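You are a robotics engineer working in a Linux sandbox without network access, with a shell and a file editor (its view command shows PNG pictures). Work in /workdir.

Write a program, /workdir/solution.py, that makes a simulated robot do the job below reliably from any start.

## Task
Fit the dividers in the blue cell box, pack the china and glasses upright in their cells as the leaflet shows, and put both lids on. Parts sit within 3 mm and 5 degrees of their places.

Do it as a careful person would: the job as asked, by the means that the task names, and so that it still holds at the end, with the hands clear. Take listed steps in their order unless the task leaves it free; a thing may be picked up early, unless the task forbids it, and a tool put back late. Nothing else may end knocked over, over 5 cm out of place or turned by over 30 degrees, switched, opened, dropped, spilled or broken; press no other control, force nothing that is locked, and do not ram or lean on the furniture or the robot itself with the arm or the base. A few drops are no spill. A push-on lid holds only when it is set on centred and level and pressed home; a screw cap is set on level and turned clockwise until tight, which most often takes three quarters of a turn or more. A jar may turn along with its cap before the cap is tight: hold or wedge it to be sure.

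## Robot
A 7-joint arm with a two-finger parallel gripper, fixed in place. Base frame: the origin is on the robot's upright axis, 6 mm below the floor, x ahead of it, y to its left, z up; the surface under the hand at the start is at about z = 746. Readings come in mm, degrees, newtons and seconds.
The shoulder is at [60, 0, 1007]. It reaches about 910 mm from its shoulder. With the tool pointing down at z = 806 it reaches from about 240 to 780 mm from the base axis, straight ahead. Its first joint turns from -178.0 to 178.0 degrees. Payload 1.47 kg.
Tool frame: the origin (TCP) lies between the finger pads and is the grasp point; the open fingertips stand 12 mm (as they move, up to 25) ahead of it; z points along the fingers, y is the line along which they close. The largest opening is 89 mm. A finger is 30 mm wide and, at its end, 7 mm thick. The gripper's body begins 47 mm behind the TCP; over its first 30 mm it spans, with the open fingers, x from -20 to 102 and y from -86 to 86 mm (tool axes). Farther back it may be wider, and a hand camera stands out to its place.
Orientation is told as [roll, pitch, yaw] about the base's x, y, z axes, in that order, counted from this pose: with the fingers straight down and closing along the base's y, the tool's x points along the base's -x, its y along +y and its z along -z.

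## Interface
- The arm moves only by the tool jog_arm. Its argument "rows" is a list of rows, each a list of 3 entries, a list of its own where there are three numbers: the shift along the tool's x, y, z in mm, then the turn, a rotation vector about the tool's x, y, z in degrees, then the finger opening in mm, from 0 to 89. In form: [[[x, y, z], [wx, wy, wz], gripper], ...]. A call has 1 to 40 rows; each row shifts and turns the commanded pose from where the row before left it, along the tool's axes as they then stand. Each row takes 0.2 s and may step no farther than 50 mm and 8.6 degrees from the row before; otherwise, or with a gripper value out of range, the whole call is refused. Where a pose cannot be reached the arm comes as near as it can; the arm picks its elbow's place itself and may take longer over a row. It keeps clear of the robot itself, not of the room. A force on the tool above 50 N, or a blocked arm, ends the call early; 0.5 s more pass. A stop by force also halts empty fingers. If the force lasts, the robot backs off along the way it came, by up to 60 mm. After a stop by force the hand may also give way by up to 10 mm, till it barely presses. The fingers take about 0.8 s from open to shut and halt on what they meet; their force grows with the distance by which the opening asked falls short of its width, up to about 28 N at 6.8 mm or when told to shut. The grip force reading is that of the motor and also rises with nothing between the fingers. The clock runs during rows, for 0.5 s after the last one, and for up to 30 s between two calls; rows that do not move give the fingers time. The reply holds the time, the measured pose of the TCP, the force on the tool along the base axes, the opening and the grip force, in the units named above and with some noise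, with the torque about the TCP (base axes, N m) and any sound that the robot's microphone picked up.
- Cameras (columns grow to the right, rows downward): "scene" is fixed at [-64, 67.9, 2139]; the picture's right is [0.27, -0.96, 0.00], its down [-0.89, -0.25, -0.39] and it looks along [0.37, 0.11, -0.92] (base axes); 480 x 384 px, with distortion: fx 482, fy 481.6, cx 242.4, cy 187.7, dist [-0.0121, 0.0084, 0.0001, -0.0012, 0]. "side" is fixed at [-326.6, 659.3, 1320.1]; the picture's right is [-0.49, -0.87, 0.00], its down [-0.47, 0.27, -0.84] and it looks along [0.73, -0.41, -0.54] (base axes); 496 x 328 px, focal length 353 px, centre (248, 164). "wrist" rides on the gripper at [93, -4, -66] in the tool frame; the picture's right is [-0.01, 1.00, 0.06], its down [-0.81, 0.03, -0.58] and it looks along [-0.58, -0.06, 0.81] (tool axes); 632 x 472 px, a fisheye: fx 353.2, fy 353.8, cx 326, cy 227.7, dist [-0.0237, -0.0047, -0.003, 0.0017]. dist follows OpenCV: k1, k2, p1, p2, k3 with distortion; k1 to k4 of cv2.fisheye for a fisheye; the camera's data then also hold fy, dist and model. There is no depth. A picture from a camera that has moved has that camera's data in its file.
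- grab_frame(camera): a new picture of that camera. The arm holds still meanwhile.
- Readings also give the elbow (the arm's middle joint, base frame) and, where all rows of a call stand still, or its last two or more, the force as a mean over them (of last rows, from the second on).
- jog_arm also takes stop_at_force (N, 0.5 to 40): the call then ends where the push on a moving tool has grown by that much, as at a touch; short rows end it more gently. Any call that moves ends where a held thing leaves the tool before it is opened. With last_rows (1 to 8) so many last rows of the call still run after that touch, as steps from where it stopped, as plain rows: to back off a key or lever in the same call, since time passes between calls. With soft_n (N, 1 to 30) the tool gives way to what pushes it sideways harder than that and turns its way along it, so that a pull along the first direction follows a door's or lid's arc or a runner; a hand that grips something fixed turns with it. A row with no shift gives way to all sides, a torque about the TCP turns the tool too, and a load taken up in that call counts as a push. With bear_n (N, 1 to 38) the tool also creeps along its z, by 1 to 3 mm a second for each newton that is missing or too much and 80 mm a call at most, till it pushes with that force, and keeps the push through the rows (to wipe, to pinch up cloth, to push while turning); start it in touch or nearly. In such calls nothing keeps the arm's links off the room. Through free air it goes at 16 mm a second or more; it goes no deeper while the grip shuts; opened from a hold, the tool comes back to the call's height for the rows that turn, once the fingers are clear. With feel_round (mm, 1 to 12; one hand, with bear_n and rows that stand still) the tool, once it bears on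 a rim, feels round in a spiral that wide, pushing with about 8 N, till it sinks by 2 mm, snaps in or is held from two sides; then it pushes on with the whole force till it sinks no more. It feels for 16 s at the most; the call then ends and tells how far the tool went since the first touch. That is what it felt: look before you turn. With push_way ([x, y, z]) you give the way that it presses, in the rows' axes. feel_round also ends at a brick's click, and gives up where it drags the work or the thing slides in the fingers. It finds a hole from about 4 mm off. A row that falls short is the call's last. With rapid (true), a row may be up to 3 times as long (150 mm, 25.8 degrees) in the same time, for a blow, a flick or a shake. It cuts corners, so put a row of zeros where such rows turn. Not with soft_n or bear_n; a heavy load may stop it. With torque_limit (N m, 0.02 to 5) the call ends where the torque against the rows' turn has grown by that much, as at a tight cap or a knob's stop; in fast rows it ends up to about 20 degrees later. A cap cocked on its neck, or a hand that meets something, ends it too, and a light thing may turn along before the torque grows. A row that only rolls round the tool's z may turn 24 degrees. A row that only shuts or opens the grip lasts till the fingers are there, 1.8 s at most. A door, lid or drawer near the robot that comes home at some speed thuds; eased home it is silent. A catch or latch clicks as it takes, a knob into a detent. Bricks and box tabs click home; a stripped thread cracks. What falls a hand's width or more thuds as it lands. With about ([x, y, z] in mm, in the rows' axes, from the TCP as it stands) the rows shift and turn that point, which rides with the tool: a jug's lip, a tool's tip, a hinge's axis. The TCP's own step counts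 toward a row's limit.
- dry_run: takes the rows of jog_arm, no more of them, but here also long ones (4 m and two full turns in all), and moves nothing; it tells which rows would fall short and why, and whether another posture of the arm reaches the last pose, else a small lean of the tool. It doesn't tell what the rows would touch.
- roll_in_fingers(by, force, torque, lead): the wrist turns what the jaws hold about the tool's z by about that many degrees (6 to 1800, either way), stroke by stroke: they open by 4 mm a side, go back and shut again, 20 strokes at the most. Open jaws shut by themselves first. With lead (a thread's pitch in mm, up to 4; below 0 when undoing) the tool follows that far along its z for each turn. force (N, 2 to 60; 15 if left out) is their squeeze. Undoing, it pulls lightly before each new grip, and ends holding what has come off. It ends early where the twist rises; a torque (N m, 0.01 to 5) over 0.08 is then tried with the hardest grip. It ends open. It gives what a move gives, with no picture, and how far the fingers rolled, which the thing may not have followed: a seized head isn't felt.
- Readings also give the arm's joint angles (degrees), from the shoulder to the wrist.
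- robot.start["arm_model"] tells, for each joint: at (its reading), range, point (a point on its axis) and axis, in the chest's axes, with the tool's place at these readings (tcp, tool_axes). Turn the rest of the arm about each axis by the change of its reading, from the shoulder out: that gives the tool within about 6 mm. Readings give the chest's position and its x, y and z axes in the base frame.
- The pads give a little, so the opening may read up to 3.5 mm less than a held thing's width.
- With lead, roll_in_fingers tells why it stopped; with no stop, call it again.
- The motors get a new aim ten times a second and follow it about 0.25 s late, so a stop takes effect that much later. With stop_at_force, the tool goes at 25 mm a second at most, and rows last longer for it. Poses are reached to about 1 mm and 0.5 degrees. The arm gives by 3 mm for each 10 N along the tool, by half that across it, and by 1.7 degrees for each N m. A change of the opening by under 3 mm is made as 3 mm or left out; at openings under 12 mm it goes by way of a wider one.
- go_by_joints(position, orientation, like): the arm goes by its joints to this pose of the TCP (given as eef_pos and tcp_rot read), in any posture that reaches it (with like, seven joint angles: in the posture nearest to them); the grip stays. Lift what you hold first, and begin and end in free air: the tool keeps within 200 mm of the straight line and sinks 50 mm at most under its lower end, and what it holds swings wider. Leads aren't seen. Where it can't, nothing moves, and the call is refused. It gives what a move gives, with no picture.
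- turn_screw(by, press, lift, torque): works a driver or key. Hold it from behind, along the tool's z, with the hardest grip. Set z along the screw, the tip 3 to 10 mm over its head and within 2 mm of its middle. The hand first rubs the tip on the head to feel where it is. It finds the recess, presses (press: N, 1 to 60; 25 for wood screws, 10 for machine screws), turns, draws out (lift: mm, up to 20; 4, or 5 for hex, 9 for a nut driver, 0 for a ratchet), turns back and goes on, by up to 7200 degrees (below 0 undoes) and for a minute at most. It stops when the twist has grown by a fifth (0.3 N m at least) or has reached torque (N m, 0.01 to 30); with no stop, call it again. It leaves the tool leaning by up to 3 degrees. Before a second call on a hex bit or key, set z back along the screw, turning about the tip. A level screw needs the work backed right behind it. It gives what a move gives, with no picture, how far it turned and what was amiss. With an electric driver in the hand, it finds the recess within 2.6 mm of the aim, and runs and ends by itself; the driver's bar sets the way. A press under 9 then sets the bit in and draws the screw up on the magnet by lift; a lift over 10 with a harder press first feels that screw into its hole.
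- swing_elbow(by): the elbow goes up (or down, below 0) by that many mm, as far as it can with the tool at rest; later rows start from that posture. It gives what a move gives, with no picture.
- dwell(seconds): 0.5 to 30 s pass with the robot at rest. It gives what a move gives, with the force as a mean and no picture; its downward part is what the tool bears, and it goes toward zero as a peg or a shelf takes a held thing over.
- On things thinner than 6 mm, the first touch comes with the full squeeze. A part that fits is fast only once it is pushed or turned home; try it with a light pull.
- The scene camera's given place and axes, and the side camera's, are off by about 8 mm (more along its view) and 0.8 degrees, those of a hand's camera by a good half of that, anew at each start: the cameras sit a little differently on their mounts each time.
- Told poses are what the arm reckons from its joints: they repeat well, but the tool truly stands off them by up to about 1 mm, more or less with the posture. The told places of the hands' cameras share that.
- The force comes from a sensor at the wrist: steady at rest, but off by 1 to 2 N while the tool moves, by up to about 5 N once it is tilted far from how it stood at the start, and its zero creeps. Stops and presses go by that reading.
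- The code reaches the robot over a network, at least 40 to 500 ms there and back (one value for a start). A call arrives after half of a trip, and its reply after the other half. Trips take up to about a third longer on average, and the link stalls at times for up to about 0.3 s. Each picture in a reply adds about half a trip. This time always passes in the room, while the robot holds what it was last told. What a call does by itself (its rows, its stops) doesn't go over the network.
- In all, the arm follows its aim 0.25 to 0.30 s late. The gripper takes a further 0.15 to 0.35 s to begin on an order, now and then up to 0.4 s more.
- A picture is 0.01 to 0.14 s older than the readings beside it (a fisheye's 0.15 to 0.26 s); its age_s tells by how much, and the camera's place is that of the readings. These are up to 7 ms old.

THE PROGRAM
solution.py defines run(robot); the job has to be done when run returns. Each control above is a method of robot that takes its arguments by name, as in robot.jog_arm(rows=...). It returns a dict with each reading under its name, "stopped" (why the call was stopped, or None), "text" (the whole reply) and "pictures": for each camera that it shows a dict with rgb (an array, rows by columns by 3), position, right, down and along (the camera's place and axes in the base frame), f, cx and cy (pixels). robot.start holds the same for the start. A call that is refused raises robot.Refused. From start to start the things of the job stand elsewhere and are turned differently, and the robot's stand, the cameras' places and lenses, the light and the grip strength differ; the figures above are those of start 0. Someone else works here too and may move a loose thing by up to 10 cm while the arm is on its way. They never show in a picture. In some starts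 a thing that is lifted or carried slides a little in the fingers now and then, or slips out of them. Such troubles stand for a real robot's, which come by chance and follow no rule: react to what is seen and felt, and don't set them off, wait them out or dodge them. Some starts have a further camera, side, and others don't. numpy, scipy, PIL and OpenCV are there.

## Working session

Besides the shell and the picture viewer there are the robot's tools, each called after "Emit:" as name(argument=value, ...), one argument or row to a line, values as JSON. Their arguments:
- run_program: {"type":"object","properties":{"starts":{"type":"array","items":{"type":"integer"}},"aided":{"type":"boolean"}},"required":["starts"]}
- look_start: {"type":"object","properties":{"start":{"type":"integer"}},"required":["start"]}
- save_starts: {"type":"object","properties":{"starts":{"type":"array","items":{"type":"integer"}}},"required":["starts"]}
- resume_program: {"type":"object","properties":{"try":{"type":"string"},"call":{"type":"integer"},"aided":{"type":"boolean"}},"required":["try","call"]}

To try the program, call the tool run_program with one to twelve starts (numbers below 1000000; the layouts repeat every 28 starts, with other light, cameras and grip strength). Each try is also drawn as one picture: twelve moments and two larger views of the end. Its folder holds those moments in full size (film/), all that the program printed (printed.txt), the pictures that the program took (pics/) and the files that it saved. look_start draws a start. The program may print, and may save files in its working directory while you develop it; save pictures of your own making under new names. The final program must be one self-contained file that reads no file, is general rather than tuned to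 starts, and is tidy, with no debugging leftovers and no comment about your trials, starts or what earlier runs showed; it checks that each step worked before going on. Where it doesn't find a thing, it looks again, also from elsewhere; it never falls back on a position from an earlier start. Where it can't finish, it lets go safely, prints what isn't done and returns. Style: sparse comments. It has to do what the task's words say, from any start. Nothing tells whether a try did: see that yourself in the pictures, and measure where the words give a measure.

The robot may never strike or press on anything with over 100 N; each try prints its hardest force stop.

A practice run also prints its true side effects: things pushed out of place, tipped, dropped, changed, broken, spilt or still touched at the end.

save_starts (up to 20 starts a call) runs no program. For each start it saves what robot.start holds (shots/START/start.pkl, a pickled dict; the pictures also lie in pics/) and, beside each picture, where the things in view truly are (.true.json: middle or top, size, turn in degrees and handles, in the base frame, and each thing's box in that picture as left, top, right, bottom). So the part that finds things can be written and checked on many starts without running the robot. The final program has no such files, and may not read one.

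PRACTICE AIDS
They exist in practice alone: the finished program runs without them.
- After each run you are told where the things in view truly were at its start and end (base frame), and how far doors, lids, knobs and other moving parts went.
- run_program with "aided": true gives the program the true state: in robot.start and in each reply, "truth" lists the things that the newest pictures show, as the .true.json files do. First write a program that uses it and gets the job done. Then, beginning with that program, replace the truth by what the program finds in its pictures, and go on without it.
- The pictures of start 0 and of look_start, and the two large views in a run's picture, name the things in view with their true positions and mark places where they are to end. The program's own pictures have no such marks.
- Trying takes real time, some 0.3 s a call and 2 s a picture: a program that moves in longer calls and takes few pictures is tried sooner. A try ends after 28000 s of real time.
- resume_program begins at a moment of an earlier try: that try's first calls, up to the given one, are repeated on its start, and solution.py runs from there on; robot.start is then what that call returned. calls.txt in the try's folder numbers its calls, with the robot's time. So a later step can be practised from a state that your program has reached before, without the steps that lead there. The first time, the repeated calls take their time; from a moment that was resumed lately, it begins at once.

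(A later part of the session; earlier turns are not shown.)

```bash
cd /workdir && cat parts/70_pack.py
```

```text
# ---------------------------------------------------------------- packing

PRESS = 16.0
DITHER = ((0, 0, 0), (0, 0, 0), (0, 0.6, 0), (0, -0.6, 0), (2, 0, 0), (-2, 0, 0), (0, 0, 0.4), (0, 0, -0.4))


class Packer(Bench):
    """hold is the held thing's pose in the tool frame; a seat is a pose in the box's frame."""

    def choose_grip(self, thing, pose, seat=None):
        """The best grip by which the thing, at that pose, can be brought to the seat, or just moved."""
        arm, clouds, best = self.arm, self.neighbours(thing, pose.p), Grip(np.inf, None, 0)
        load = pose(hull_of(thing.shape) * self.scale)
        grips = sorted(thing.shape.grips(pose, self.scale, bearing(pose.p - arm.shoulder)), key=lambda grip: grip.cost)
        for bend, gape in ((BENT, GAPE), (BENT, TIGHT_GAPE), (STRETCHED, GAPE)):
            for grip in (replace(grip, gape=gape, square=grip.square and seat is not None) for grip in grips):
                if grip.cost < best.cost:
                    grip.cost += self.crowding(grip.hand, grip.opening, clouds)
                if (grip.cost < best.cost and arm.reaches(self.raised(grip.hand, load), grip.hand, bend=bend)
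                        and (not grip.square or self.choose_seat(thing, grip.hand.inverse() @ pose, seat))):
                    best = grip
            if best.hand:
                break
        return best

    def choose_thing(self, shape, seat):
        """What to take next, and how: first what has fallen on the box; where there is no room, a neighbour."""
        things = [thing for thing in self.loose() if thing.shape is shape]
        things = [thing for thing in things if self.over_box(thing)] or things
        if not things:
            raise Trouble(f"no {shape.name} was found")
        grips = {thing: self.choose_grip(thing, thing.pose, seat) for thing in things}
        thing = min(things, key=lambda thing: grips[thing].cost)
        if grips[thing].hand:
            return thing, grips[thing]
        gaps = {other: norm(self.cloud(other) - self.middle(thing)).min() for other in self.loose()}
        for other in sorted(gaps, key=gaps.get):
            grip = self.choose_grip(other, other.pose)
            if gaps[other] < 70 and grip.hand:
                return other, grip
        raise Trouble(f"the {shape.name} cannot be gripped where it is")

    def easiest(self, thing, hold, goals):
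        """Of these poses for a thing held in that way, the one that suits the arm best, or None."""
        clouds, options = self.neighbours(thing, goals[0].p), []
        for goal in goals:
            hand = goal @ hold.inverse()
            cost = self.crowding(hand, self.release_gap(thing), clouds) + abs(self.arm.polar(hand)[3] - 180) / 30
            options.append((cost, goal, hand))
        for cost, goal, hand in sorted(options, key=lambda option: option[0]):
            if cost < np.inf and self.arm.reaches(hand, self.raised(hand, goal(hull_of(thing.shape) * self.scale))):
                return goal
        return None

    def choose_seat(self, thing, hold, seat):
        goal = self.easiest(thing, hold, [self.box.pose @ seat.turned(angle) for angle in thing.shape.turns])
        return goal and self.box.pose.inverse() @ goal

    def release_gap(self, thing):
        return max(self.arm.gap + 7 if thing is self.held else thing.shape.width * self.scale + 5.5, 14)

    def sight(self, thing, view):
        found = self.refit(thing, [view])
        note("sight", thing.shape.name, found.pose.p, found.pose.p - thing.pose.p, found.pose.yaw - thing.pose.yaw, found.quality, found.seen)
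        if found.quality < 0.4:
            raise Gone
        thing.pose = found.pose

    def grasp(self, thing, hold, width):
        """Lowers the open hand round the thing and closes it."""
        arm, hand, opening = self.arm, thing.pose @ hold.inverse(), self.arm.opening
        if not arm.move(backed(hand), hand, step=5, stop_at_force=5):
            raise Gone
        if not thing.packed:
            self.sight(thing, arm.look())
        arm.settle(thing.pose @ hold.inverse(), [UP * 20], step=5, stop_at_force=5)
        arm.close()
        if abs(arm.gap + 1.6 - width) > 4.5:
            arm.open(max(opening, arm.gap + 7))
            raise Gone

    def pick(self, thing, grip):
        arm, hold = self.arm, grip.hand.inverse() @ thing.pose
        note("grip", thing.shape.name, grip.cost, arm.polar(grip.hand))
        self.sight(thing, self.look_from(grip.hand))
        arm.move(self.raised(backed(thing.pose @ hold.inverse())), opening=grip.opening, rest=4)
        self.grasp(thing, hold, grip.width)
        if isinstance(thing.shape, Divider):
            thing.pose = thing.pose.turned(wrap(hand_yaw(arm.pose) - thing.pose.yaw, 180))
        else:
            thing.pose = self.refit(thing, [arm.look()]).pose
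        self.held, self.hold = thing, arm.pose.inverse() @ thing.pose
        if isinstance(thing.shape, Divider):
            self.hold.p[1] = 0
        note("closed", arm.gap, grip.width, self.hold.p, hold.p, arm.force)
        arm.move(self.raised(arm.aim), step=5, stop_at_force=25)
        self.check_hold(arm.look())

    def check_hold(self, view):
        """Measures how the held thing sits in the fingers. China counts as having slid only where that is plain."""
        arm, shape = self.arm, self.held.shape
        if isinstance(shape, Divider):
            return
        pose, pads = arm.pose @ self.hold, arm.pose.nudged([0, 0, tip_reach(arm.gap) - 8, 0, 0, 0])

        def measured(start, play):
            return fit([view], shape, start, self.scale, play, (10, 7, 4, 3, 2, 2), about=pads)

        found, chance = measured(pose, shape.play), np.random.default_rng(0)
        for spread in np.linspace(1, 2.5, 50):
            if found.quality < 0.93:
                slide = chance.normal(size=6) * (chance.random(6) < 0.6) * shape.play * spread
                other = measured(found.pose.nudged_about(pads, slide), shape.play)
                if norm(other.pose.local(pads.p) - pose.local(pads.p)) < 10:
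                    found = best_of([found, other])
        moved = norm(found.pose(hull_of(shape)) - pose(hull_of(shape))).max()
        note("hold", shape.name, (found.pose.p - pose.p) @ arm.pose.R, turn_of(found.pose.R @ pose.R.T) @ arm.pose.R, measured(pose, [1, 1, 0, 0, 0, 0]).quality, found.quality, arm.gap)
        if shape is LID or moved > 2.8 and found.quality > measured(pose, [1, 1, 0, 0, 0, 0]).quality + 0.15:
            if moved > 2.2: note("SLID", shape.name, (found.pose.p - pose.p) @ arm.pose.R, turn_of(found.pose.R @ pose.R.T) @ arm.pose.R, found.quality)
            self.hold = arm.pose.inverse() @ found.pose

    def check_box(self, view):
        found = self.refit(self.box, [view])
        note("box", self.box.pose.local(found.pose.p), found.pose.yaw - self.box.pose.yaw, found.quality, found.seen)
        if found.seen > 0.25 and found.quality > 0.6:
            self.shift_box(found.pose)
        return found.seen <= 0.25 or found.quality > 0.45

    def shift_box(self, pose):
        change = pose @ self.box.pose.inverse()
        for thing in self.things:
            if thing.packed:
                thing.pose = change @ thing.pose
        self.box.pose = pose

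    def find_box_again(self):
        box = self.box
        note("WARN box lost")
        for across in (0, 90):
            views = [self.unhidden(self.look_at(box.pose(UP * 40), UP * 300 + heading(across) * offset), box)
                     for offset in (-100, 0, 100)]
            poses = rectangles(Plan(box.pose.p, 300, 4), views, (110, 83), 48, True)
            found = best_of(fit(views, box.shape, pose.turned(0 if abs(wrap(pose.yaw - box.pose.yaw)) < 90 else 180),
                                self.scale, [20, 20, 0, 0, 0, 5], WIDE) for pose in [box.pose] + poses)
            if found.quality > 0.55:
                return self.shift_box(found.pose)
        raise Trouble("the box was lost from sight")

    def footprint(self):
        """The middle of the held thing's underside and, unless it is round, its corners, in the tool frame."""
        (low, high), = self.block(self.held.shape)
        return self.hold([np.zeros(3)] if isinstance(self.held.shape, Turned) else [low, at_height(high, 0)])

    def lower(self, goal, force, step=3.0):
        """Lowers the held thing onto the goal till it bears; gives how far over the goal it stopped."""
        arm, target = self.arm, goal @ self.hold.inverse()
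        arm.move(Pose(at_height(arm.aim.p, target.p[2] - 5 - force / 3), arm.aim.R), step=step, stop_at_force=force)
        note("lowered", force, arm.pose.p - target.p, arm.force, bool(arm.stopped))
        return arm.pose.p[2] - target.p[2]

    def insert(self, seat):
        arm, shape = self.arm, self.held.shape
        lift = UP * (max(Box.height * self.scale - seat.p[2], 8) + 9)
        for x, y, yaw in DITHER:
            arm.move((self.box.pose @ seat @ self.hold.inverse()).shifted(lift), step=5, rest=1, stop_at_force=6)
            view = arm.look()
            self.check_hold(view)
            if not self.check_box(view):
                self.approach(seat)
                continue
            goal = self.box.pose @ seat.nudged([x, y, 0, 0, 0, yaw])
            target = goal @ self.hold.inverse()
            arm.settle(target.shifted(lift), self.footprint(), step=5, stop_at_force=6)
            if isinstance(shape, Turned):
                arm.settle(target.shifted(UP * 3), self.footprint(), step=4, stop_at_force=3)
            high = self.lower(goal, 3, 1) if isinstance(shape, Turned) else self.lower(goal, 6, 2)
            if high < 12 and (shape is POT_LID or not isinstance(shape, Turned)):
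                high = self.lower(goal, 8 if shape is POT_LID else PRESS, 1)
            if abs(high) < (4 if shape in (POT_LID, LID) else 10):
                return True
            note("WARN high", shape.name, high)
            arm.move(Pose(at_height(arm.aim.p, max(target.p[2] + lift[2], arm.aim.p[2] + 5)), arm.aim.R), step=4)
        return False

    def approach(self, seat):
        """Carries the held thing to high over its seat, and makes sure of the box."""
        for _ in range(3):
            view = self.look_from(self.box.pose @ seat @ self.hold.inverse())
            self.check_hold(view)
            if self.check_box(view):
                return self.travel(self.box.pose @ seat @ self.hold.inverse())
            self.find_box_again()
        raise Trouble("the box was lost from sight")

    def let_go(self):
        arm, thing = self.arm, self.held
        thing.pose = arm.pose @ self.hold
        arm.open(self.release_gap(thing))
        self.held = None
        arm.move(backed(arm.aim), step=6)
        arm.move(self.raised(arm.aim), step=20)

    def free_spots(self, thing):
        plan = self.whole_plan(5)
        free = self.open_table(plan) & plan.inside(self.corners) & ~plan.inside(self.rack)
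        room = cv2.distanceTransform(free.astype(np.uint8), cv2.DIST_L2, 5) * plan.cell
        room -= np.hypot(*thing.shape.half) * self.scale
        radius = norm((plan.points - self.arm.shoulder)[..., :2])
        score = np.minimum(room, 60) - np.maximum(abs(radius - 570) - 70, 0) - norm(plan.points - thing.pose.p) / 50
        return [plan.points[at] for at in peaks((score + 150) * (room > 8), 9, 8)]

    def set_down(self):
        """Stands the held thing in the open; failing that, lays it where it is best taken to be stood up."""
        thing, spots = self.held, self.free_spots(self.held)
        for spot in spots:
            goal = self.easiest(thing, self.hold, [Pose(spot, yawed(angle)) for angle in range(0, 360, 15)])
            if goal:
                return self.put(goal)
        for share in (0, 0.3, 0.6) if isinstance(thing.shape, Turned) else ():
            rest = thing.shape.lying(share * (thing.pose.tilt - 90))
            lay = Pose(rest.p * self.scale, rest.R).turned(180 - bearing(thing.pose.R[2]))
            goals = [Pose(spot, yawed(bearing(self.arm.shoulder - spot) + angle)) @ lay
                     for spot in spots for angle in range(-90, 91, 30)]
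            goals = [goal for goal in goals if self.easiest(thing, self.hold, [goal])]
            if goals:
                return self.put(min(goals, key=lambda goal: self.choose_grip(thing, goal).cost))
        raise Trouble(f"there is no room to set the {thing.shape.name} down")

    def put(self, goal):
        thing = self.held
        self.check_hold(self.look_from(goal @ self.hold.inverse()))
        for x, y, yaw in DITHER:
            target = goal.nudged([x, y, 0, 0, 0, yaw]) @ self.hold.inverse()
            self.travel(target)
            self.arm.move(target.shifted(UP * 9), step=5, stop_at_force=5)
            if self.lower(goal, 3, 1) < 10 or not isinstance(thing.shape, Divider):
                break
        self.let_go()
        thing.pose = goal

    def inspect(self, thing):
        """Looks at a packed thing; gives how far it is off its place."""
        shape, goal = thing.shape, self.box.pose @ thing.seat
        top = goal(UP * shape.height * self.scale)
        if isinstance(shape, Turned):
            views, give = [self.look_at(top, UP * 175)], [4, 4, 4, 0, 0, 0]
        elif isinstance(shape, Divider):
            views, give = [self.look_at(top, goal.R @ [0, y, 240]) for y in (-90, 90)], [1, 1, 3, 0, 2, 0.5]
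        else:
            views, give = [self.look_at(top, goal.R @ [x, -150, 260]) for x in (-150, 150)], [3, 3, 3, 2, 2, 2]
        self.check_box(views[-1].without([self.cloud(thing)] * (shape is LID)))
        goal = self.box.pose @ thing.seat
        outline = Crown(shape) if isinstance(shape, Turned) else shape
        found = best_of(fit(views, outline, goal.shifted(shift), self.scale, give, (8, 6, 4, 3, 2, 2))
                        for shift in AROUND + [(0, 0, 6)])
        note("placed", shape.name, self.box.pose.R.T @ (found.pose.p - goal.p), (found.pose.p - goal.p) @ (goal @ thing.hold.inverse()).R, turn_of(goal.R.T @ found.pose.R), found.quality)
        if found.quality < 0.35:
            raise Gone
        if isinstance(shape, Turned):
            thing.pose = Pose(at_height(found.pose.p, goal.p[2]), goal.R)
            return apart(thing.pose.p, goal.p)
        thing.pose = found.pose
        return (self.cloud(thing) - goal(hull_of(shape) * self.scale))[:, 2].max()

    def correct(self, thing):
        """Takes a packed thing again where it is, and eases it to its place."""
        arm, hold = self.arm, thing.hold
        goal = self.box.pose @ (self.choose_seat(thing, hold, thing.seat) or thing.seat)
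        note("WARN correct", thing.shape.name, goal.local(thing.pose.p))
        thing.pose = Pose(thing.pose.p, goal.R)
        self.travel(thing.pose @ hold.inverse(), self.release_gap(thing))
        self.grasp(thing, hold, thing.shape.width * self.scale)
        self.held, self.hold = thing, hold
        if isinstance(thing.shape, Turned):
            arm.settle((goal @ hold.inverse()).shifted(UP * 2), self.footprint(), step=2, stop_at_force=8)
        self.lower(goal, 3 if isinstance(thing.shape, Turned) else PRESS, 1)
        self.let_go()

    def true_up(self, thing, limits=(1.8, 2.0, 2.2)):
        for limit in limits:
            if self.inspect(thing) < limit:
                return
            try:
                self.correct(thing)
            except Gone:
                note("WARN correct failed")
                self.held = None
        if self.inspect(thing) > 3:
            print(f"The {thing.shape.name} may be more than 3 mm off its place.")

    def place(self, thing, seat):
        self.approach(seat)
        try:
            home = self.insert(seat)
        except Gone:
            # Dividers and the box lid may have dropped home; the look that follows tells.
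            if isinstance(thing.shape, Turned):
                raise
            home = True
        if not home:
            note("WARN put back", thing.shape.name)
            self.put(thing.pose)
            self.find_box_again()
            raise Gone
        self.let_go()
        thing.seat, thing.hold, self.box.shape = seat, self.hold, Box(open_grooves=False)
        self.true_up(thing)

    def pack(self, shape, seat):
        for _ in range(14):
            self.search(self.box.pose.p, lambda: any(thing.shape is shape for thing in self.loose()))
            thing, grip = self.choose_thing(shape, seat)
            try:
                self.pick(thing, grip)
                turned_seat = grip.square and self.choose_seat(thing, self.hold, seat)
                if turned_seat:
                    return self.place(thing, turned_seat)
                note("REGRASP", thing.shape.name)
                self.set_down()
            except Gone:
                note("GONE", shape.name, self.arm.pose.p)
                self.look_for(thing)
        raise Trouble(f"the {shape.name} could not be put in its place")

    def look_for(self, thing):
        place = self.cloud(thing).mean(0)
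        self.things.remove(thing)
        if thing is self.held or self.over_box(thing):
            self.fallen.add(thing.shape)
        self.held, lacking = None, self.missing().count(thing.shape)
        self.search(place, lambda: self.missing().count(thing.shape) < lacking, thing.pose.yaw + 90)

    def review(self):
        """Makes sure that the china still stands as it was packed."""
        for thing in self.things:
            if thing.packed and isinstance(thing.shape, Turned):
                self.true_up(thing, (2.1, 2.2))

    def work(self):
        self.survey()
        while self.todo:
            shape, seat = self.todo[0]
            if shape is POT_LID:
                self.review()
            self.pack(shape, Pose(seat.p * self.scale, seat.R))
            self.todo.pop(0)

    def withdraw(self):
        if self.held:
            self.put(self.held.pose)
        azimuth = self.azimuth + 40
        self.travel(Pose(self.arm.around(450, azimuth, self.level + 320), hand_axes(azimuth + 250)))


def run(robot):
    packer = Packer(robot)
    for stage in (packer.work, packer.withdraw):
        try:
            stage()
        except (Trouble, Gone, robot.Refused) as trouble:
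            print(f"Stopped: {trouble}")
    if packer.todo:
        print("Not packed:", ", ".join(shape.name for shape, _ in packer.todo))
```

```bash
cd /workdir && cat parts/10_view.py parts/20_shapes.py
```

```text
# ---------------------------------------------------------------- pictures

class View:
    """A picture with its camera. mount is the shared correction of the told camera pose."""

    def __init__(self, picture, mount=None, hand=None, gap=89.0):
        self.rgb = np.ascontiguousarray(picture["rgb"]).astype(np.float32)
        axes = np.array([picture[k] for k in ("right", "down", "along")], float).T
        self.told = Pose(np.array(picture["position"], float), turn(turn_of(axes)))
        self.focal = np.array([picture["f"], picture.get("fy", picture["f"])], float)
        self.centre = np.array([picture["cx"], picture["cy"]], float)
        self.fisheye = picture.get("model") == "fisheye"
        self.dist = np.array(picture.get("dist", np.zeros(5)), float)
        self.hand, self.gap = hand, gap
        self.remount(np.zeros(6) if mount is None else mount)
        red, green, blue = np.moveaxis(cv2.GaussianBlur(self.rgb, (0, 0), 0.7), -1, 0)
        self.tones = np.dstack([(red + green + blue) / 3, 1.5 * (red - green),
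                                1.2 * ((red + green) / 2 - blue)])
        self.clear = np.zeros(self.rgb.shape[:2], np.float32)
        if hand is not None:
            self.mask_gripper()

    def remount(self, mount):
        self.pose = self.told.nudged(mount)

    def mask_gripper(self):
        self.clear[2:-2, 2:-2] = 1
        black = (cv2.blur(self.rgb.max(axis=2), (3, 3)) < 9).astype(np.uint8)
        _, labels = cv2.connectedComponents(black)
        corners = [k for k in labels[[0, 0, -1, -1], [0, -1, 0, -1]] if k]
        self.clear[cv2.dilate(np.isin(labels, corners).astype(np.uint8), np.ones((13, 13))) > 0] = 0
        for low, high in finger_blocks(self.gap) + [(np.array([-40, -60, -90]), np.array([30, 60, -45]))]:
            self.hide(self.hand(block_points(low - 1.5, high + 1.5, 12)))

    def hide(self, points):
        hull = cv2.convexHull(self.project(points).round().astype(np.int32))
        cv2.fillConvexPoly(self.clear, hull, 0.0)

    def without(self, clouds):
        view = copy.copy(self)
        view.clear = self.clear.copy()
        for cloud in clouds:
            view.hide(cloud)
        return view

    def project(self, points):
        x, y, z = np.moveaxis(self.pose.local(points), -1, 0)
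        k = self.dist
        if self.fisheye:
            r = np.hypot(x, y) + 1e-9
            t = np.arctan2(r, z)
            t2 = t * t
            gain = t * (1 + t2 * (k[0] + t2 * (k[1] + t2 * (k[2] + t2 * k[3])))) / r
        else:
            z = np.maximum(z, 1.0)
            r2 = np.minimum((x * x + y * y) / (z * z), 2.0)
            gain = (1 + r2 * (k[0] + r2 * k[1])) / z
        return np.stack([x * gain, y * gain], -1) * self.focal + self.centre

    def sees(self, points):
        return sample(self.clear, self.project(points)) > 0.99


def sample(image, pixels):
    flat = np.asarray(pixels, np.float32).reshape(-1, 2)
    padded = np.concatenate([flat, np.zeros((1024 - len(flat) % 1024, 2), np.float32)])
    values = cv2.remap(image, padded.reshape(-1, 1024, 2), None, cv2.INTER_LINEAR)
    return values.reshape(len(padded), -1)[:len(flat)].reshape(np.shape(pixels)[:-1] + image.shape[2:])


# ---------------------------------------------------------------- fitting outlines

STEP, FALLING, RISING, DARK_LINE = range(4)
WIDE = (11, 8, 6, 4, 3, 2)
AROUND = [(0, 0, 0), (3, 0, 0), (-3, 0, 0), (0, 3, 0), (0, -3, 0)]


@dataclass
class Edges:
    """Points on an outline, with the way along it, the way across it and the look expected."""
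    points: np.ndarray
    along: np.ndarray
    across: np.ndarray
    look: np.ndarray

    def __getitem__(self, keep):
        return Edges(self.points[keep], self.along[keep], self.across[keep], self.look[keep])

    def __len__(self):
        return len(self.points)


def join(edges):
    return Edges(*[np.concatenate([getattr(e, name) for e in edges])
                   for name in ("points", "along", "across", "look")])


def line(a, b, across, look=STEP, step=4.0):
    a, b = np.array(a, float), np.array(b, float)
    n = max(2, int(norm(b - a) / step) + 1)
    return Edges(np.linspace(a, b, n), np.tile(unit(b - a), (n, 1)),
                 np.tile(np.array(across, float), (n, 1)), np.full(n, look))


def circle(radius, z):
    angles = np.linspace(0, 2 * np.pi, int(radius * 3) + 8, endpoint=False)
    out = np.c_[np.cos(angles), np.sin(angles), 0 * angles]
    return Edges(out * radius + UP * z, np.cross(UP, out), out, np.full(len(out), STEP))


def trace(view, edges, pose, scale, reach):
    """Looks across each model point for its edge: pixels, normals, strengths, and which are in view."""
    points = pose(edges.points * scale)
    pixels = view.project(points)
    along = unit(view.project(points + edges.along @ pose.R.T) - pixels)
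    normals = along[:, ::-1] * [1, -1]
    side = np.sum((view.project(points + edges.across @ pose.R.T) - pixels) * normals, -1)
    normals *= np.where(side < 0, -1, 1)[:, None]
    offsets = np.arange(-reach - 4, reach + 4.1, 0.5)
    grid = pixels[:, None] + offsets[:, None] * normals[:, None]
    profile = sum(sample(view.tones, grid + k * along[:, None]) for k in (-1.5, 0, 1.5)) / 3
    slope = profile[:, 10:-6] - profile[:, 6:-10]
    grey = profile[..., 0]
    valley = np.minimum(grey[:, 16:], grey[:, :-16]) - (grey[:, 6:-10] + grey[:, 8:-8] + grey[:, 10:-6]) / 3
    size = norm(slope)
    response = np.choose(edges.look[:, None], [size, size * (slope[..., 0] < 0), size * (slope[..., 0] > 0),
                                               np.maximum(valley, 0)])
    clear = sample(view.clear, grid[:, 8:-8]) > 0.99
    response = response * clear / (grey.mean(1, keepdims=True) + 25)
    offsets = offsets[8:-8]
    peaks = np.zeros_like(response)
    inner = response[:, 1:-1]
    peaks[:, 1:-1] = inner * ((inner >= response[:, 2:]) & (inner >= response[:, :-2])
                              & clear[:, 2:] & clear[:, :-2])
    best = np.argmax(np.sqrt(peaks) * np.exp(-0.5 * (offsets / reach) ** 2), 1).clip(1, len(offsets) - 2)
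    rows = np.arange(len(best))
    before, top, after = (response[rows, best + k] for k in (-1, 0, 1))
    shift = offsets[best] + np.clip(0.25 * (after - before) / (2 * top - before - after + 1e-9), -0.25, 0.25)
    strength = np.clip((peaks[rows, best] - 0.015) / 0.06, 0, 1)
    visible = clear[:, len(offsets) // 2]
    return pixels + shift[:, None] * normals, normals, strength * visible, visible


@dataclass
class Fit:
    pose: Pose
    scale: float
    mount: np.ndarray
    quality: float
    seen: float


def best_of(fits):
    return max(fits, key=lambda found: found.quality)


def fit(views, shape, pose, scale, give, reaches=(8, 5, 3, 2, 2), stretch=0.0, mount=None, about=None):
    """Moves a shape onto its edges in the views.

    give holds how far each of the pose's six parts may go, in its own axes or in the frame about. With
    stretch the scale is fitted too, and with mount the camera's seat. quality is the share of the outline found.
    """
    sigma = np.r_[give, stretch, np.zeros(6) if mount is None else [5, 5, 8, 0.5, 0.5, 0.5]]
    free = np.flatnonzero(sigma)
    state = np.r_[np.zeros(7), np.zeros(6) if mount is None else mount]

    def placed(state):
        if mount is not None:
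            for view in views:
                view.remount(state[7:])
        return pose.nudged_about(about, state) if about else pose.nudged(state), scale + state[6]

    def misses(state):
        at, size = placed(state)
        return np.concatenate([np.sum((view.project(at(edges.points * size)) - pixels) * normals, -1)
                               for view, edges, (pixels, normals, _, _) in zip(views, outlines, traces)])

    for reach in reaches:
        at, size = placed(state)
        outlines = [shape.edges(at.local(view.pose.p) / size) for view in views]
        traces = [trace(view, edges, at, size, reach) for view, edges in zip(views, outlines)]
        strength = np.concatenate([t[2] for t in traces])
        miss = misses(state)
        slopes = np.array([(misses(state + 1e-3 * sigma * np.eye(13)[k]) - miss) * 1e3 for k in free]).T
        step = np.zeros(len(free))
        for width in np.array([0.6, 0.45, 0.35, 0.3, 0.25]) * reach:
            weighted = slopes.T * (strength / (1 + ((miss + slopes @ step) / width) ** 2) ** 2)
            step = -np.linalg.solve(weighted @ slopes + 2 * np.eye(len(free)),
                                    weighted @ miss + 2 * state[free] / sigma[free])
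        state[free] += step * sigma[free]
    visible = np.concatenate([t[3] for t in traces])
    found = np.sum(strength * np.exp(-0.5 * misses(state) ** 2))
    return Fit(*placed(state), state[7:], float(found / max(visible.sum(), 20)), float(visible.mean()))


# ---------------------------------------------------------------- the kit, in mm at scale 1

PITCH, COLUMNS = 54.0, (-1.5, -0.5, 0.5, 1.5)
RACK_FLOOR, RACK_TOP = 6.0, 19.0
SIDES = (-1, 1)


def rim_sides(half, z, margin):
    """The four sides of a level rectangle: ends and outward way of each."""
    for axis in (0, 1):
        for sign in SIDES:
            out, along = sign * np.eye(3)[axis], np.eye(3)[1 - axis] * (half[1 - axis] - margin)
            middle = out * half[axis] + UP * z
            yield middle - along, middle + along, out


def rim_points(*rims):
    return np.concatenate([line(a, b, out, step=6).points for half, z in rims for a, b, out in rim_sides(half, z, 0)])


class Box:
    """x runs along the labelled front, y to the back."""
    name = "box"
    outer, inner, half = (113.45, 86.45), (105.85, 78.9), (116.7, 89.7)
    height, shoulder, floor = 46.5, 26.0, 5.0

    def __init__(self, open_grooves=True):
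        self.open_grooves = open_grooves

    def edges(self, eye):
        parts = []
        for a, b, out in rim_sides(self.outer, self.height, 4):
            lean = (eye - a) @ out / (eye[2] - a[2])
            if lean < -0.22:
                parts.append(line(a, b, out))
            elif lean < -0.02:
                parts.append(line(a, b, out, FALLING))
            elif lean > 0.15:
                parts.append(line(at_height(a, self.shoulder), at_height(b, self.shoulder), out, FALLING))
        for a, b, out in rim_sides(self.inner, self.height - 1, 4):
            lean = (eye - a) @ out / (eye[2] - a[2])
            if lean < 0.4:
                parts.append(line(a, b, out, RISING))
            if lean < -0.25 and self.open_grooves:
                along = unit(b - a)
                for place in (-0.5, 0.5) if out[0] else (-1, 0, 1):
                    top = (a + b) / 2 + along * place * PITCH
                    parts.append(line(top - 8 * UP, top - 34 * UP, along, DARK_LINE))
        return join(parts)

    def hull(self):
        return rim_points((self.inner, self.height), (self.outer, self.height), (self.half, self.shoulder),
                          (self.half, 0))


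class Lid:
    """x runs along the handle."""
    name = "box lid"
    half, height = (117.0, 90.1), 60.0
    width, turns, play = 15.2, (0,), (4, 3, 4, 5, 5, 3)
    bar, bar_bottom, bar_top = (48.0, 7.6), 78.1, 86.7
    foot = (63.5, 11.6)

    def edges(self, eye):
        parts = []
        for a, b, out in rim_sides(self.half, self.height, 4):
            z = 0 if (eye - a) @ out > 0 else self.height
            parts.append(line(at_height(a, z), at_height(b, z), out))
        for a, b, out in rim_sides(self.bar, self.bar_top, 8):
            if out[1]:
                z = self.bar_bottom + 1 if (eye - a) @ out > 0 else self.bar_top - 1
                parts.append(line(at_height(a, z), at_height(b, z), out, FALLING))
        for a, b, out in rim_sides(self.foot, self.height + 0.7, 2):
            if out[0] and (a - eye) @ out < 0.4 * (eye[2] - a[2]):
                parts.append(line(a, b, out, FALLING, 1.5))
                for sign in SIDES:
                    corner = (a + b) / 2 + [0, sign * self.foot[1], 0]
                    parts.append(line(corner - 2 * out, corner - 12 * out, [0, sign, 0], FALLING, 2))
        return join(parts)

    def hull(self):
        return rim_points((self.half, 0), (self.half, self.height / 2), (self.half, self.height),
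                          ((80, 50), self.height), (self.bar, self.bar_top))

    def grips(self, pose, scale, azimuth):
        middle, width = UP * (self.bar_bottom + self.bar_top) / 2 * scale, self.width * scale
        for flip, pitch, roll in itertools.product((0, 180), range(0, 41, 8), range(-48, 49, 6)):
            hand = pinch(middle, turn([roll, 0, 0]) @ hand_axes(flip, pitch), 13, width)
            hand = kept_over(hand, width + GAPE, self.height * scale + 4)
            yield Grip(pitch + 6 * abs(roll), pose @ hand, width, roll == 0 and pose.tilt < 1)


class Divider:
    """x runs along it; notches are the slots that open upward."""
    height, taper = 42.0, (3.5, 10.0)
    width, turns = 4.0, (0, 180)

    def __init__(self, name, length, holds, notches=()):
        self.name, self.end, self.holds, self.notches = name, length / 2, holds, notches
        self.half = (self.end, self.width / 2)

    def top(self, eye):
        end = self.end - self.taper[0]
        stops = sorted([-end, end] + [x + 4 * sign for x in self.notches for sign in SIDES])
        return join([line([a + 2, y, self.height], [b - 2, y, self.height], [0, y, 0],
                          FALLING if y * eye[1] > 0.2 * eye[2] else STEP)
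                     for a, b in zip(stops[::2], stops[1::2]) for y in (-2, 2)])

    def ends(self, eye):
        """The edges that tell its place lengthwise."""
        (dx, dz), near = self.taper, 2 * np.sign(eye[1]) * np.eye(3)[1]
        across = np.array([0, 0.8, 0])
        parts = []
        for sign in SIDES:
            corners = np.array([[0, 0, self.height], [self.end - dx, 0, self.height], [self.end, 0, self.height - dz],
                                [self.end, 0, dz], [self.end - dx, 0, 0]]) * [sign, 1, 1]
            outs = sign * unit(np.cross(np.diff(corners, axis=0), [0, 1, 0]))
            shown = np.sum((eye - corners[1:]) * outs, 1) > 0
            for k in (1, 2, 3):
                if shown[k - 1] and not shown[k]:
                    parts.append(line(corners[k] - across, corners[k] + across, outs[k - 1] + outs[k], step=0.7))
                if abs(eye[1]) > 0.2 * eye[2]:
                    parts.append(line(corners[k] + near, corners[k + 1] + near, outs[k], step=3)[1:-1])
            for x in self.notches:
                mouth = np.array([x + 4 * sign, 0, self.height])
                parts.append(line(mouth - across, mouth + across, [-sign, 0, 0], FALLING))
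        return join(parts)

    def edges(self, eye):
        return join([self.top(eye), self.ends(eye)])

    def hull(self):
        return block_points((-self.end, -2, 0), (self.end, 2, self.height), 9)

    def grips(self, pose, scale, azimuth):
        for flip, x, pitch in itertools.product((0, 180), self.holds, range(0, 33, 8)):
            point = pose(np.array([x, 0, self.height]) * scale)
            hand = pinch(point, pose.R @ hand_axes(flip, pitch), 18, self.width)
            yield Grip(pitch + abs(x) / 2, hand, self.width * scale)


@dataclass(eq=False)
class Turned:
    """A piece turned about z.

    profile and circles hold (radius, height) pairs: its outline, and the circles by which it is spotted.
    red and yellow bound its tint at the height belly. The fingertips go down to the height hold.
    """
    name: str
    profile: list
    circles: list
    belly: float
    red: tuple
    yellow: tuple
    hold: float
    mouth: float = 0.0
    rings: tuple = ()
    crown: tuple = (-1,)
    play: tuple = (3, 0, 4, 2, 5, 0)
    turns = range(0, 360, 15)

    def __post_init__(self):
        self.profile = np.array(self.profile, float)
        self.height, self.half = self.profile[-1, 1], (self.profile[:, 0].max(),) * 2
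        self.width = 2 * self.radius(np.linspace(self.hold + 2, self.height, 20)).max()

    def radius(self, z):
        return np.interp(z, self.profile[:, 1], self.profile[:, 0], left=-1, right=-1)

    def _pierces(self, points, eye, distances):
        path = points[:, None] + unit(eye - points)[:, None] * distances[:, None]
        return (norm(path[..., :2]) < self.radius(path[..., 2]) - 0.1).any(1)

    def edges(self, eye):
        parts = [circle(r, z) for r, z in self.profile[:-1]]
        distance, facing = np.hypot(eye[0], eye[1]) + 1e-6, bearing(eye)
        for (r0, z0), (r1, z1) in zip(self.profile, self.profile[1:]):
            cosine = (r0 + (r1 - r0) / (z1 - z0) * (eye[2] - z0)) / distance
            if abs(cosine) < 1 and z1 - z0 > 2.5:
                for sign in SIDES:
                    out = heading(facing + sign * np.degrees(np.arccos(cosine)))
                    parts.append(line(out * r0 + UP * z0, out * r1 + UP * z1, out, step=2.5)[1:])
        steps = np.r_[0.7, 1.5, 3, 5, np.arange(8, 80, 4)]
        outline = join(parts)
        outline = outline[~self._pierces(outline.points, eye, np.r_[steps, -steps])]
        rings = [circle(self.radius(z), z) for z in (*self.rings, self.height)]
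        if self.mouth and eye[2] > self.height:
            rings.append(circle(self.mouth, self.height))
            rings[-1].look[:] = RISING
        rings = join(rings)
        return join([outline, rings[~self._pierces(rings.points, eye, steps)]])

    def hull(self):
        return np.concatenate([circle(self.radius(z), z).points[::2]
                               for z in np.linspace(0, self.height, int(self.height / 6) + 2)])

    def lying(self, slope=0.0):
        """Its pose on its side, with the top toward x and the middle over the origin."""
        R = turn([0, 90 + slope, 0])
        return Pose(np.array([-self.height / 2, 0, -(hull_of(self) @ R[2]).min()]), R)

    def grips(self, pose, scale, azimuth):
        return self._upright_grips(pose, scale, azimuth) if pose.tilt < 20 else self._lying_grips(pose, scale)

    def _upright_grips(self, pose, scale, azimuth):
        depth, width = (self.height - self.hold) * scale, self.width * scale
        for twist, pitch in itertools.product(range(45, 316, 15), range(0, 57, 8)):
            if pitch == 0 or abs(twist - 180) <= 45:
                hand = pinch(pose(UP * self.height * scale), hand_axes(azimuth + twist, pitch), depth, width)
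                hand = kept_over(hand, width, pose.p[2] + 11.5 * scale)
                yield Grip(pitch + abs(twist - 180) / 40, hand, width, pitch < 20 and pose.tilt < 1)
        # At the end of the arm's reach only the pads' far corners get past the axis.
        for past, pitch in itertools.product((20, 15, 11, 8, 5, 3), (44, 48, 52)):
            corner = pose(UP * (self.height + self.hold) / 2 * scale) + past * heading(azimuth)
            R = hand_axes(azimuth + 180, pitch)
            hand = Pose(corner - R @ [15, 0, tip_reach(width)], R)
            yield Grip(300 - 10 * past, kept_over(hand, width, pose.p[2] + 4), width, False)

    def _lying_grips(self, pose, scale):
        """The more the fingers lean toward the foot, the better it can be stood up."""
        table = pose(hull_of(self) * scale)[:, 2].min()
        heights = (self.height - 14, self.belly, self.height - 6, 3)
        for z, side, pitch, deep in itertools.product(heights, SIDES, range(-16, 57, 8), (14, 9, 5)):
            point, width = pose(UP * z * scale), 2 * scale * self.radius(np.linspace(z - 15, z + 15, 31)).max()
            hand = pinch(point, hand_axes(bearing(side * pose.R[:, 2]), side * pitch), deep, width)
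            hand = kept_over(hand, width, table + 3)
            x, _, depth = hand.local(point) - UP * tip_reach(width)
            if abs(x) < 9 and depth < -4:
                yield Grip(3 * abs(pitch - 48) + abs(z - heights[0]) + 10 * (14 - deep), hand, width, False)
        if abs(pose.tilt - 90) < 10:
            R, length = hand_axes(bearing(pose.R[:, 2]) + 90), self.height * scale
            for flip, x in itertools.product((0, 180), (0, -4, 4, -8, 8)):
                hand = pinch(pose(UP * length / 2) + R[:, 0] * x, yawed(flip) @ R, 12, length)
                yield Grip(350 + 10 * abs(x), hand, length, False)


@functools.lru_cache(maxsize=None)
def hull_of(shape):
    return shape.hull()


LID = Lid()
LONG = Divider("long divider", 219.4, holds=(0, -27, 27, -54, 54), notches=(-PITCH, 0, PITCH))
SHORT = Divider("short divider", 165.6, holds=(0, -52, 52))
GLASS = Turned("glass", [(19.2, 0), (19.2, 1.1), (6, 4), (3.6, 7), (3.6, 31), (7, 35), (13.9, 41.5), (17, 53.9),
                         (18.2, 74.2)],
               circles=[(19.3, 4), (17, 74)], belly=55, red=(0.35, 3), yellow=(-1.2, 0.45), hold=56, mouth=16.3)
EGG_CUP = Turned("egg cup", [(18.8, 0), (19.2, 1.9), (9, 6), (7.5, 9), (7.5, 18), (11, 23), (17.8, 31.6), (19.8, 42),
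                             (20.3, 60.9)],
                 circles=[(19.3, 4), (19, 59)], belly=42, red=(-0.13, 0.07), yellow=(-0.18, 0.04), hold=46.5,
                 mouth=17.6, rings=(51.7, 57.6))
SALT = Turned("salt shaker", [(18, 0), (19.7, 2.7), (19, 27.3), (17.2, 38.8), (14.6, 50.5), (14.8, 64), (7.5, 70.4)],
              circles=[(20, 4), (19, 24), (14.8, 59)], belly=18, red=(-0.5, 0.15), yellow=(-1.2, -0.12), hold=52.5,
              rings=(50.5, 64), crown=(2, -1))
PEPPER = replace(SALT, name="pepper shaker", red=(-0.06, 0.24), yellow=(-0.03, 0.4))
VASE = Turned("vase", [(14.2, 0), (19.6, 12.6), (19.1, 30.1), (9.8, 50.5), (9.6, 67.8), (12.4, 74.7)],
              circles=[(19.3, 24), (10.5, 74)], belly=25, red=(-3, -0.17), yellow=(-0.1, 0.6), hold=57, mouth=9.8)
POT = Turned("pot", [(17, 0), (19.8, 3.6), (20.2, 56)],
             circles=[(20, 4), (18.5, 59)], belly=30, red=(0, 0.55), yellow=(0.35, 3), hold=45.5, mouth=17.1)
POT_LID = Turned("pot lid", [(13.5, 0), (16, 5.7), (20.1, 5.8), (20.2, 7.9), (4.5, 11.5), (4.5, 13.5), (7.4, 19.5),
                             (6.8, 22.3)],
                 circles=[(20.3, 4), (7, 24)], belly=7, red=(-0.12, 0.45), yellow=(0.08, 3), hold=13.5,
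                 crown=(3,), play=(3, 0, 3, 0, 0, 0))
POT_LID_SEAT = 49.5


class Above:
    """The part of a shape that at this pose stands over the height z."""

    def __init__(self, shape, pose, scale, z):
        self.shape, self.up, self.limit = shape, pose.R[2], (z - pose.p[2]) / scale

    def edges(self, eye):
        edges = self.shape.edges(eye)
        heights = edges.points @ self.up
        return edges[heights >= min(self.limit, np.percentile(heights, 70))]


class Fingers:
    """The outer edges of the fingertips, in the tool frame."""

    def __init__(self, gap):
        y, tip = gap / 2 + 7, tip_reach(gap)
        self.sides = join([line([15, k * y, tip - 4], [15, k * y, tip - 16], [0, k, 0], RISING, 1) for k in SIDES])

    def edges(self, eye):
        return self.sides


class Crown:
    """The circles of a piece that show from over its cell."""

    def __init__(self, shape):
        self.rims = join([circle(*shape.profile[k]) for k in shape.crown])

    def edges(self, eye):
        return self.rims
```

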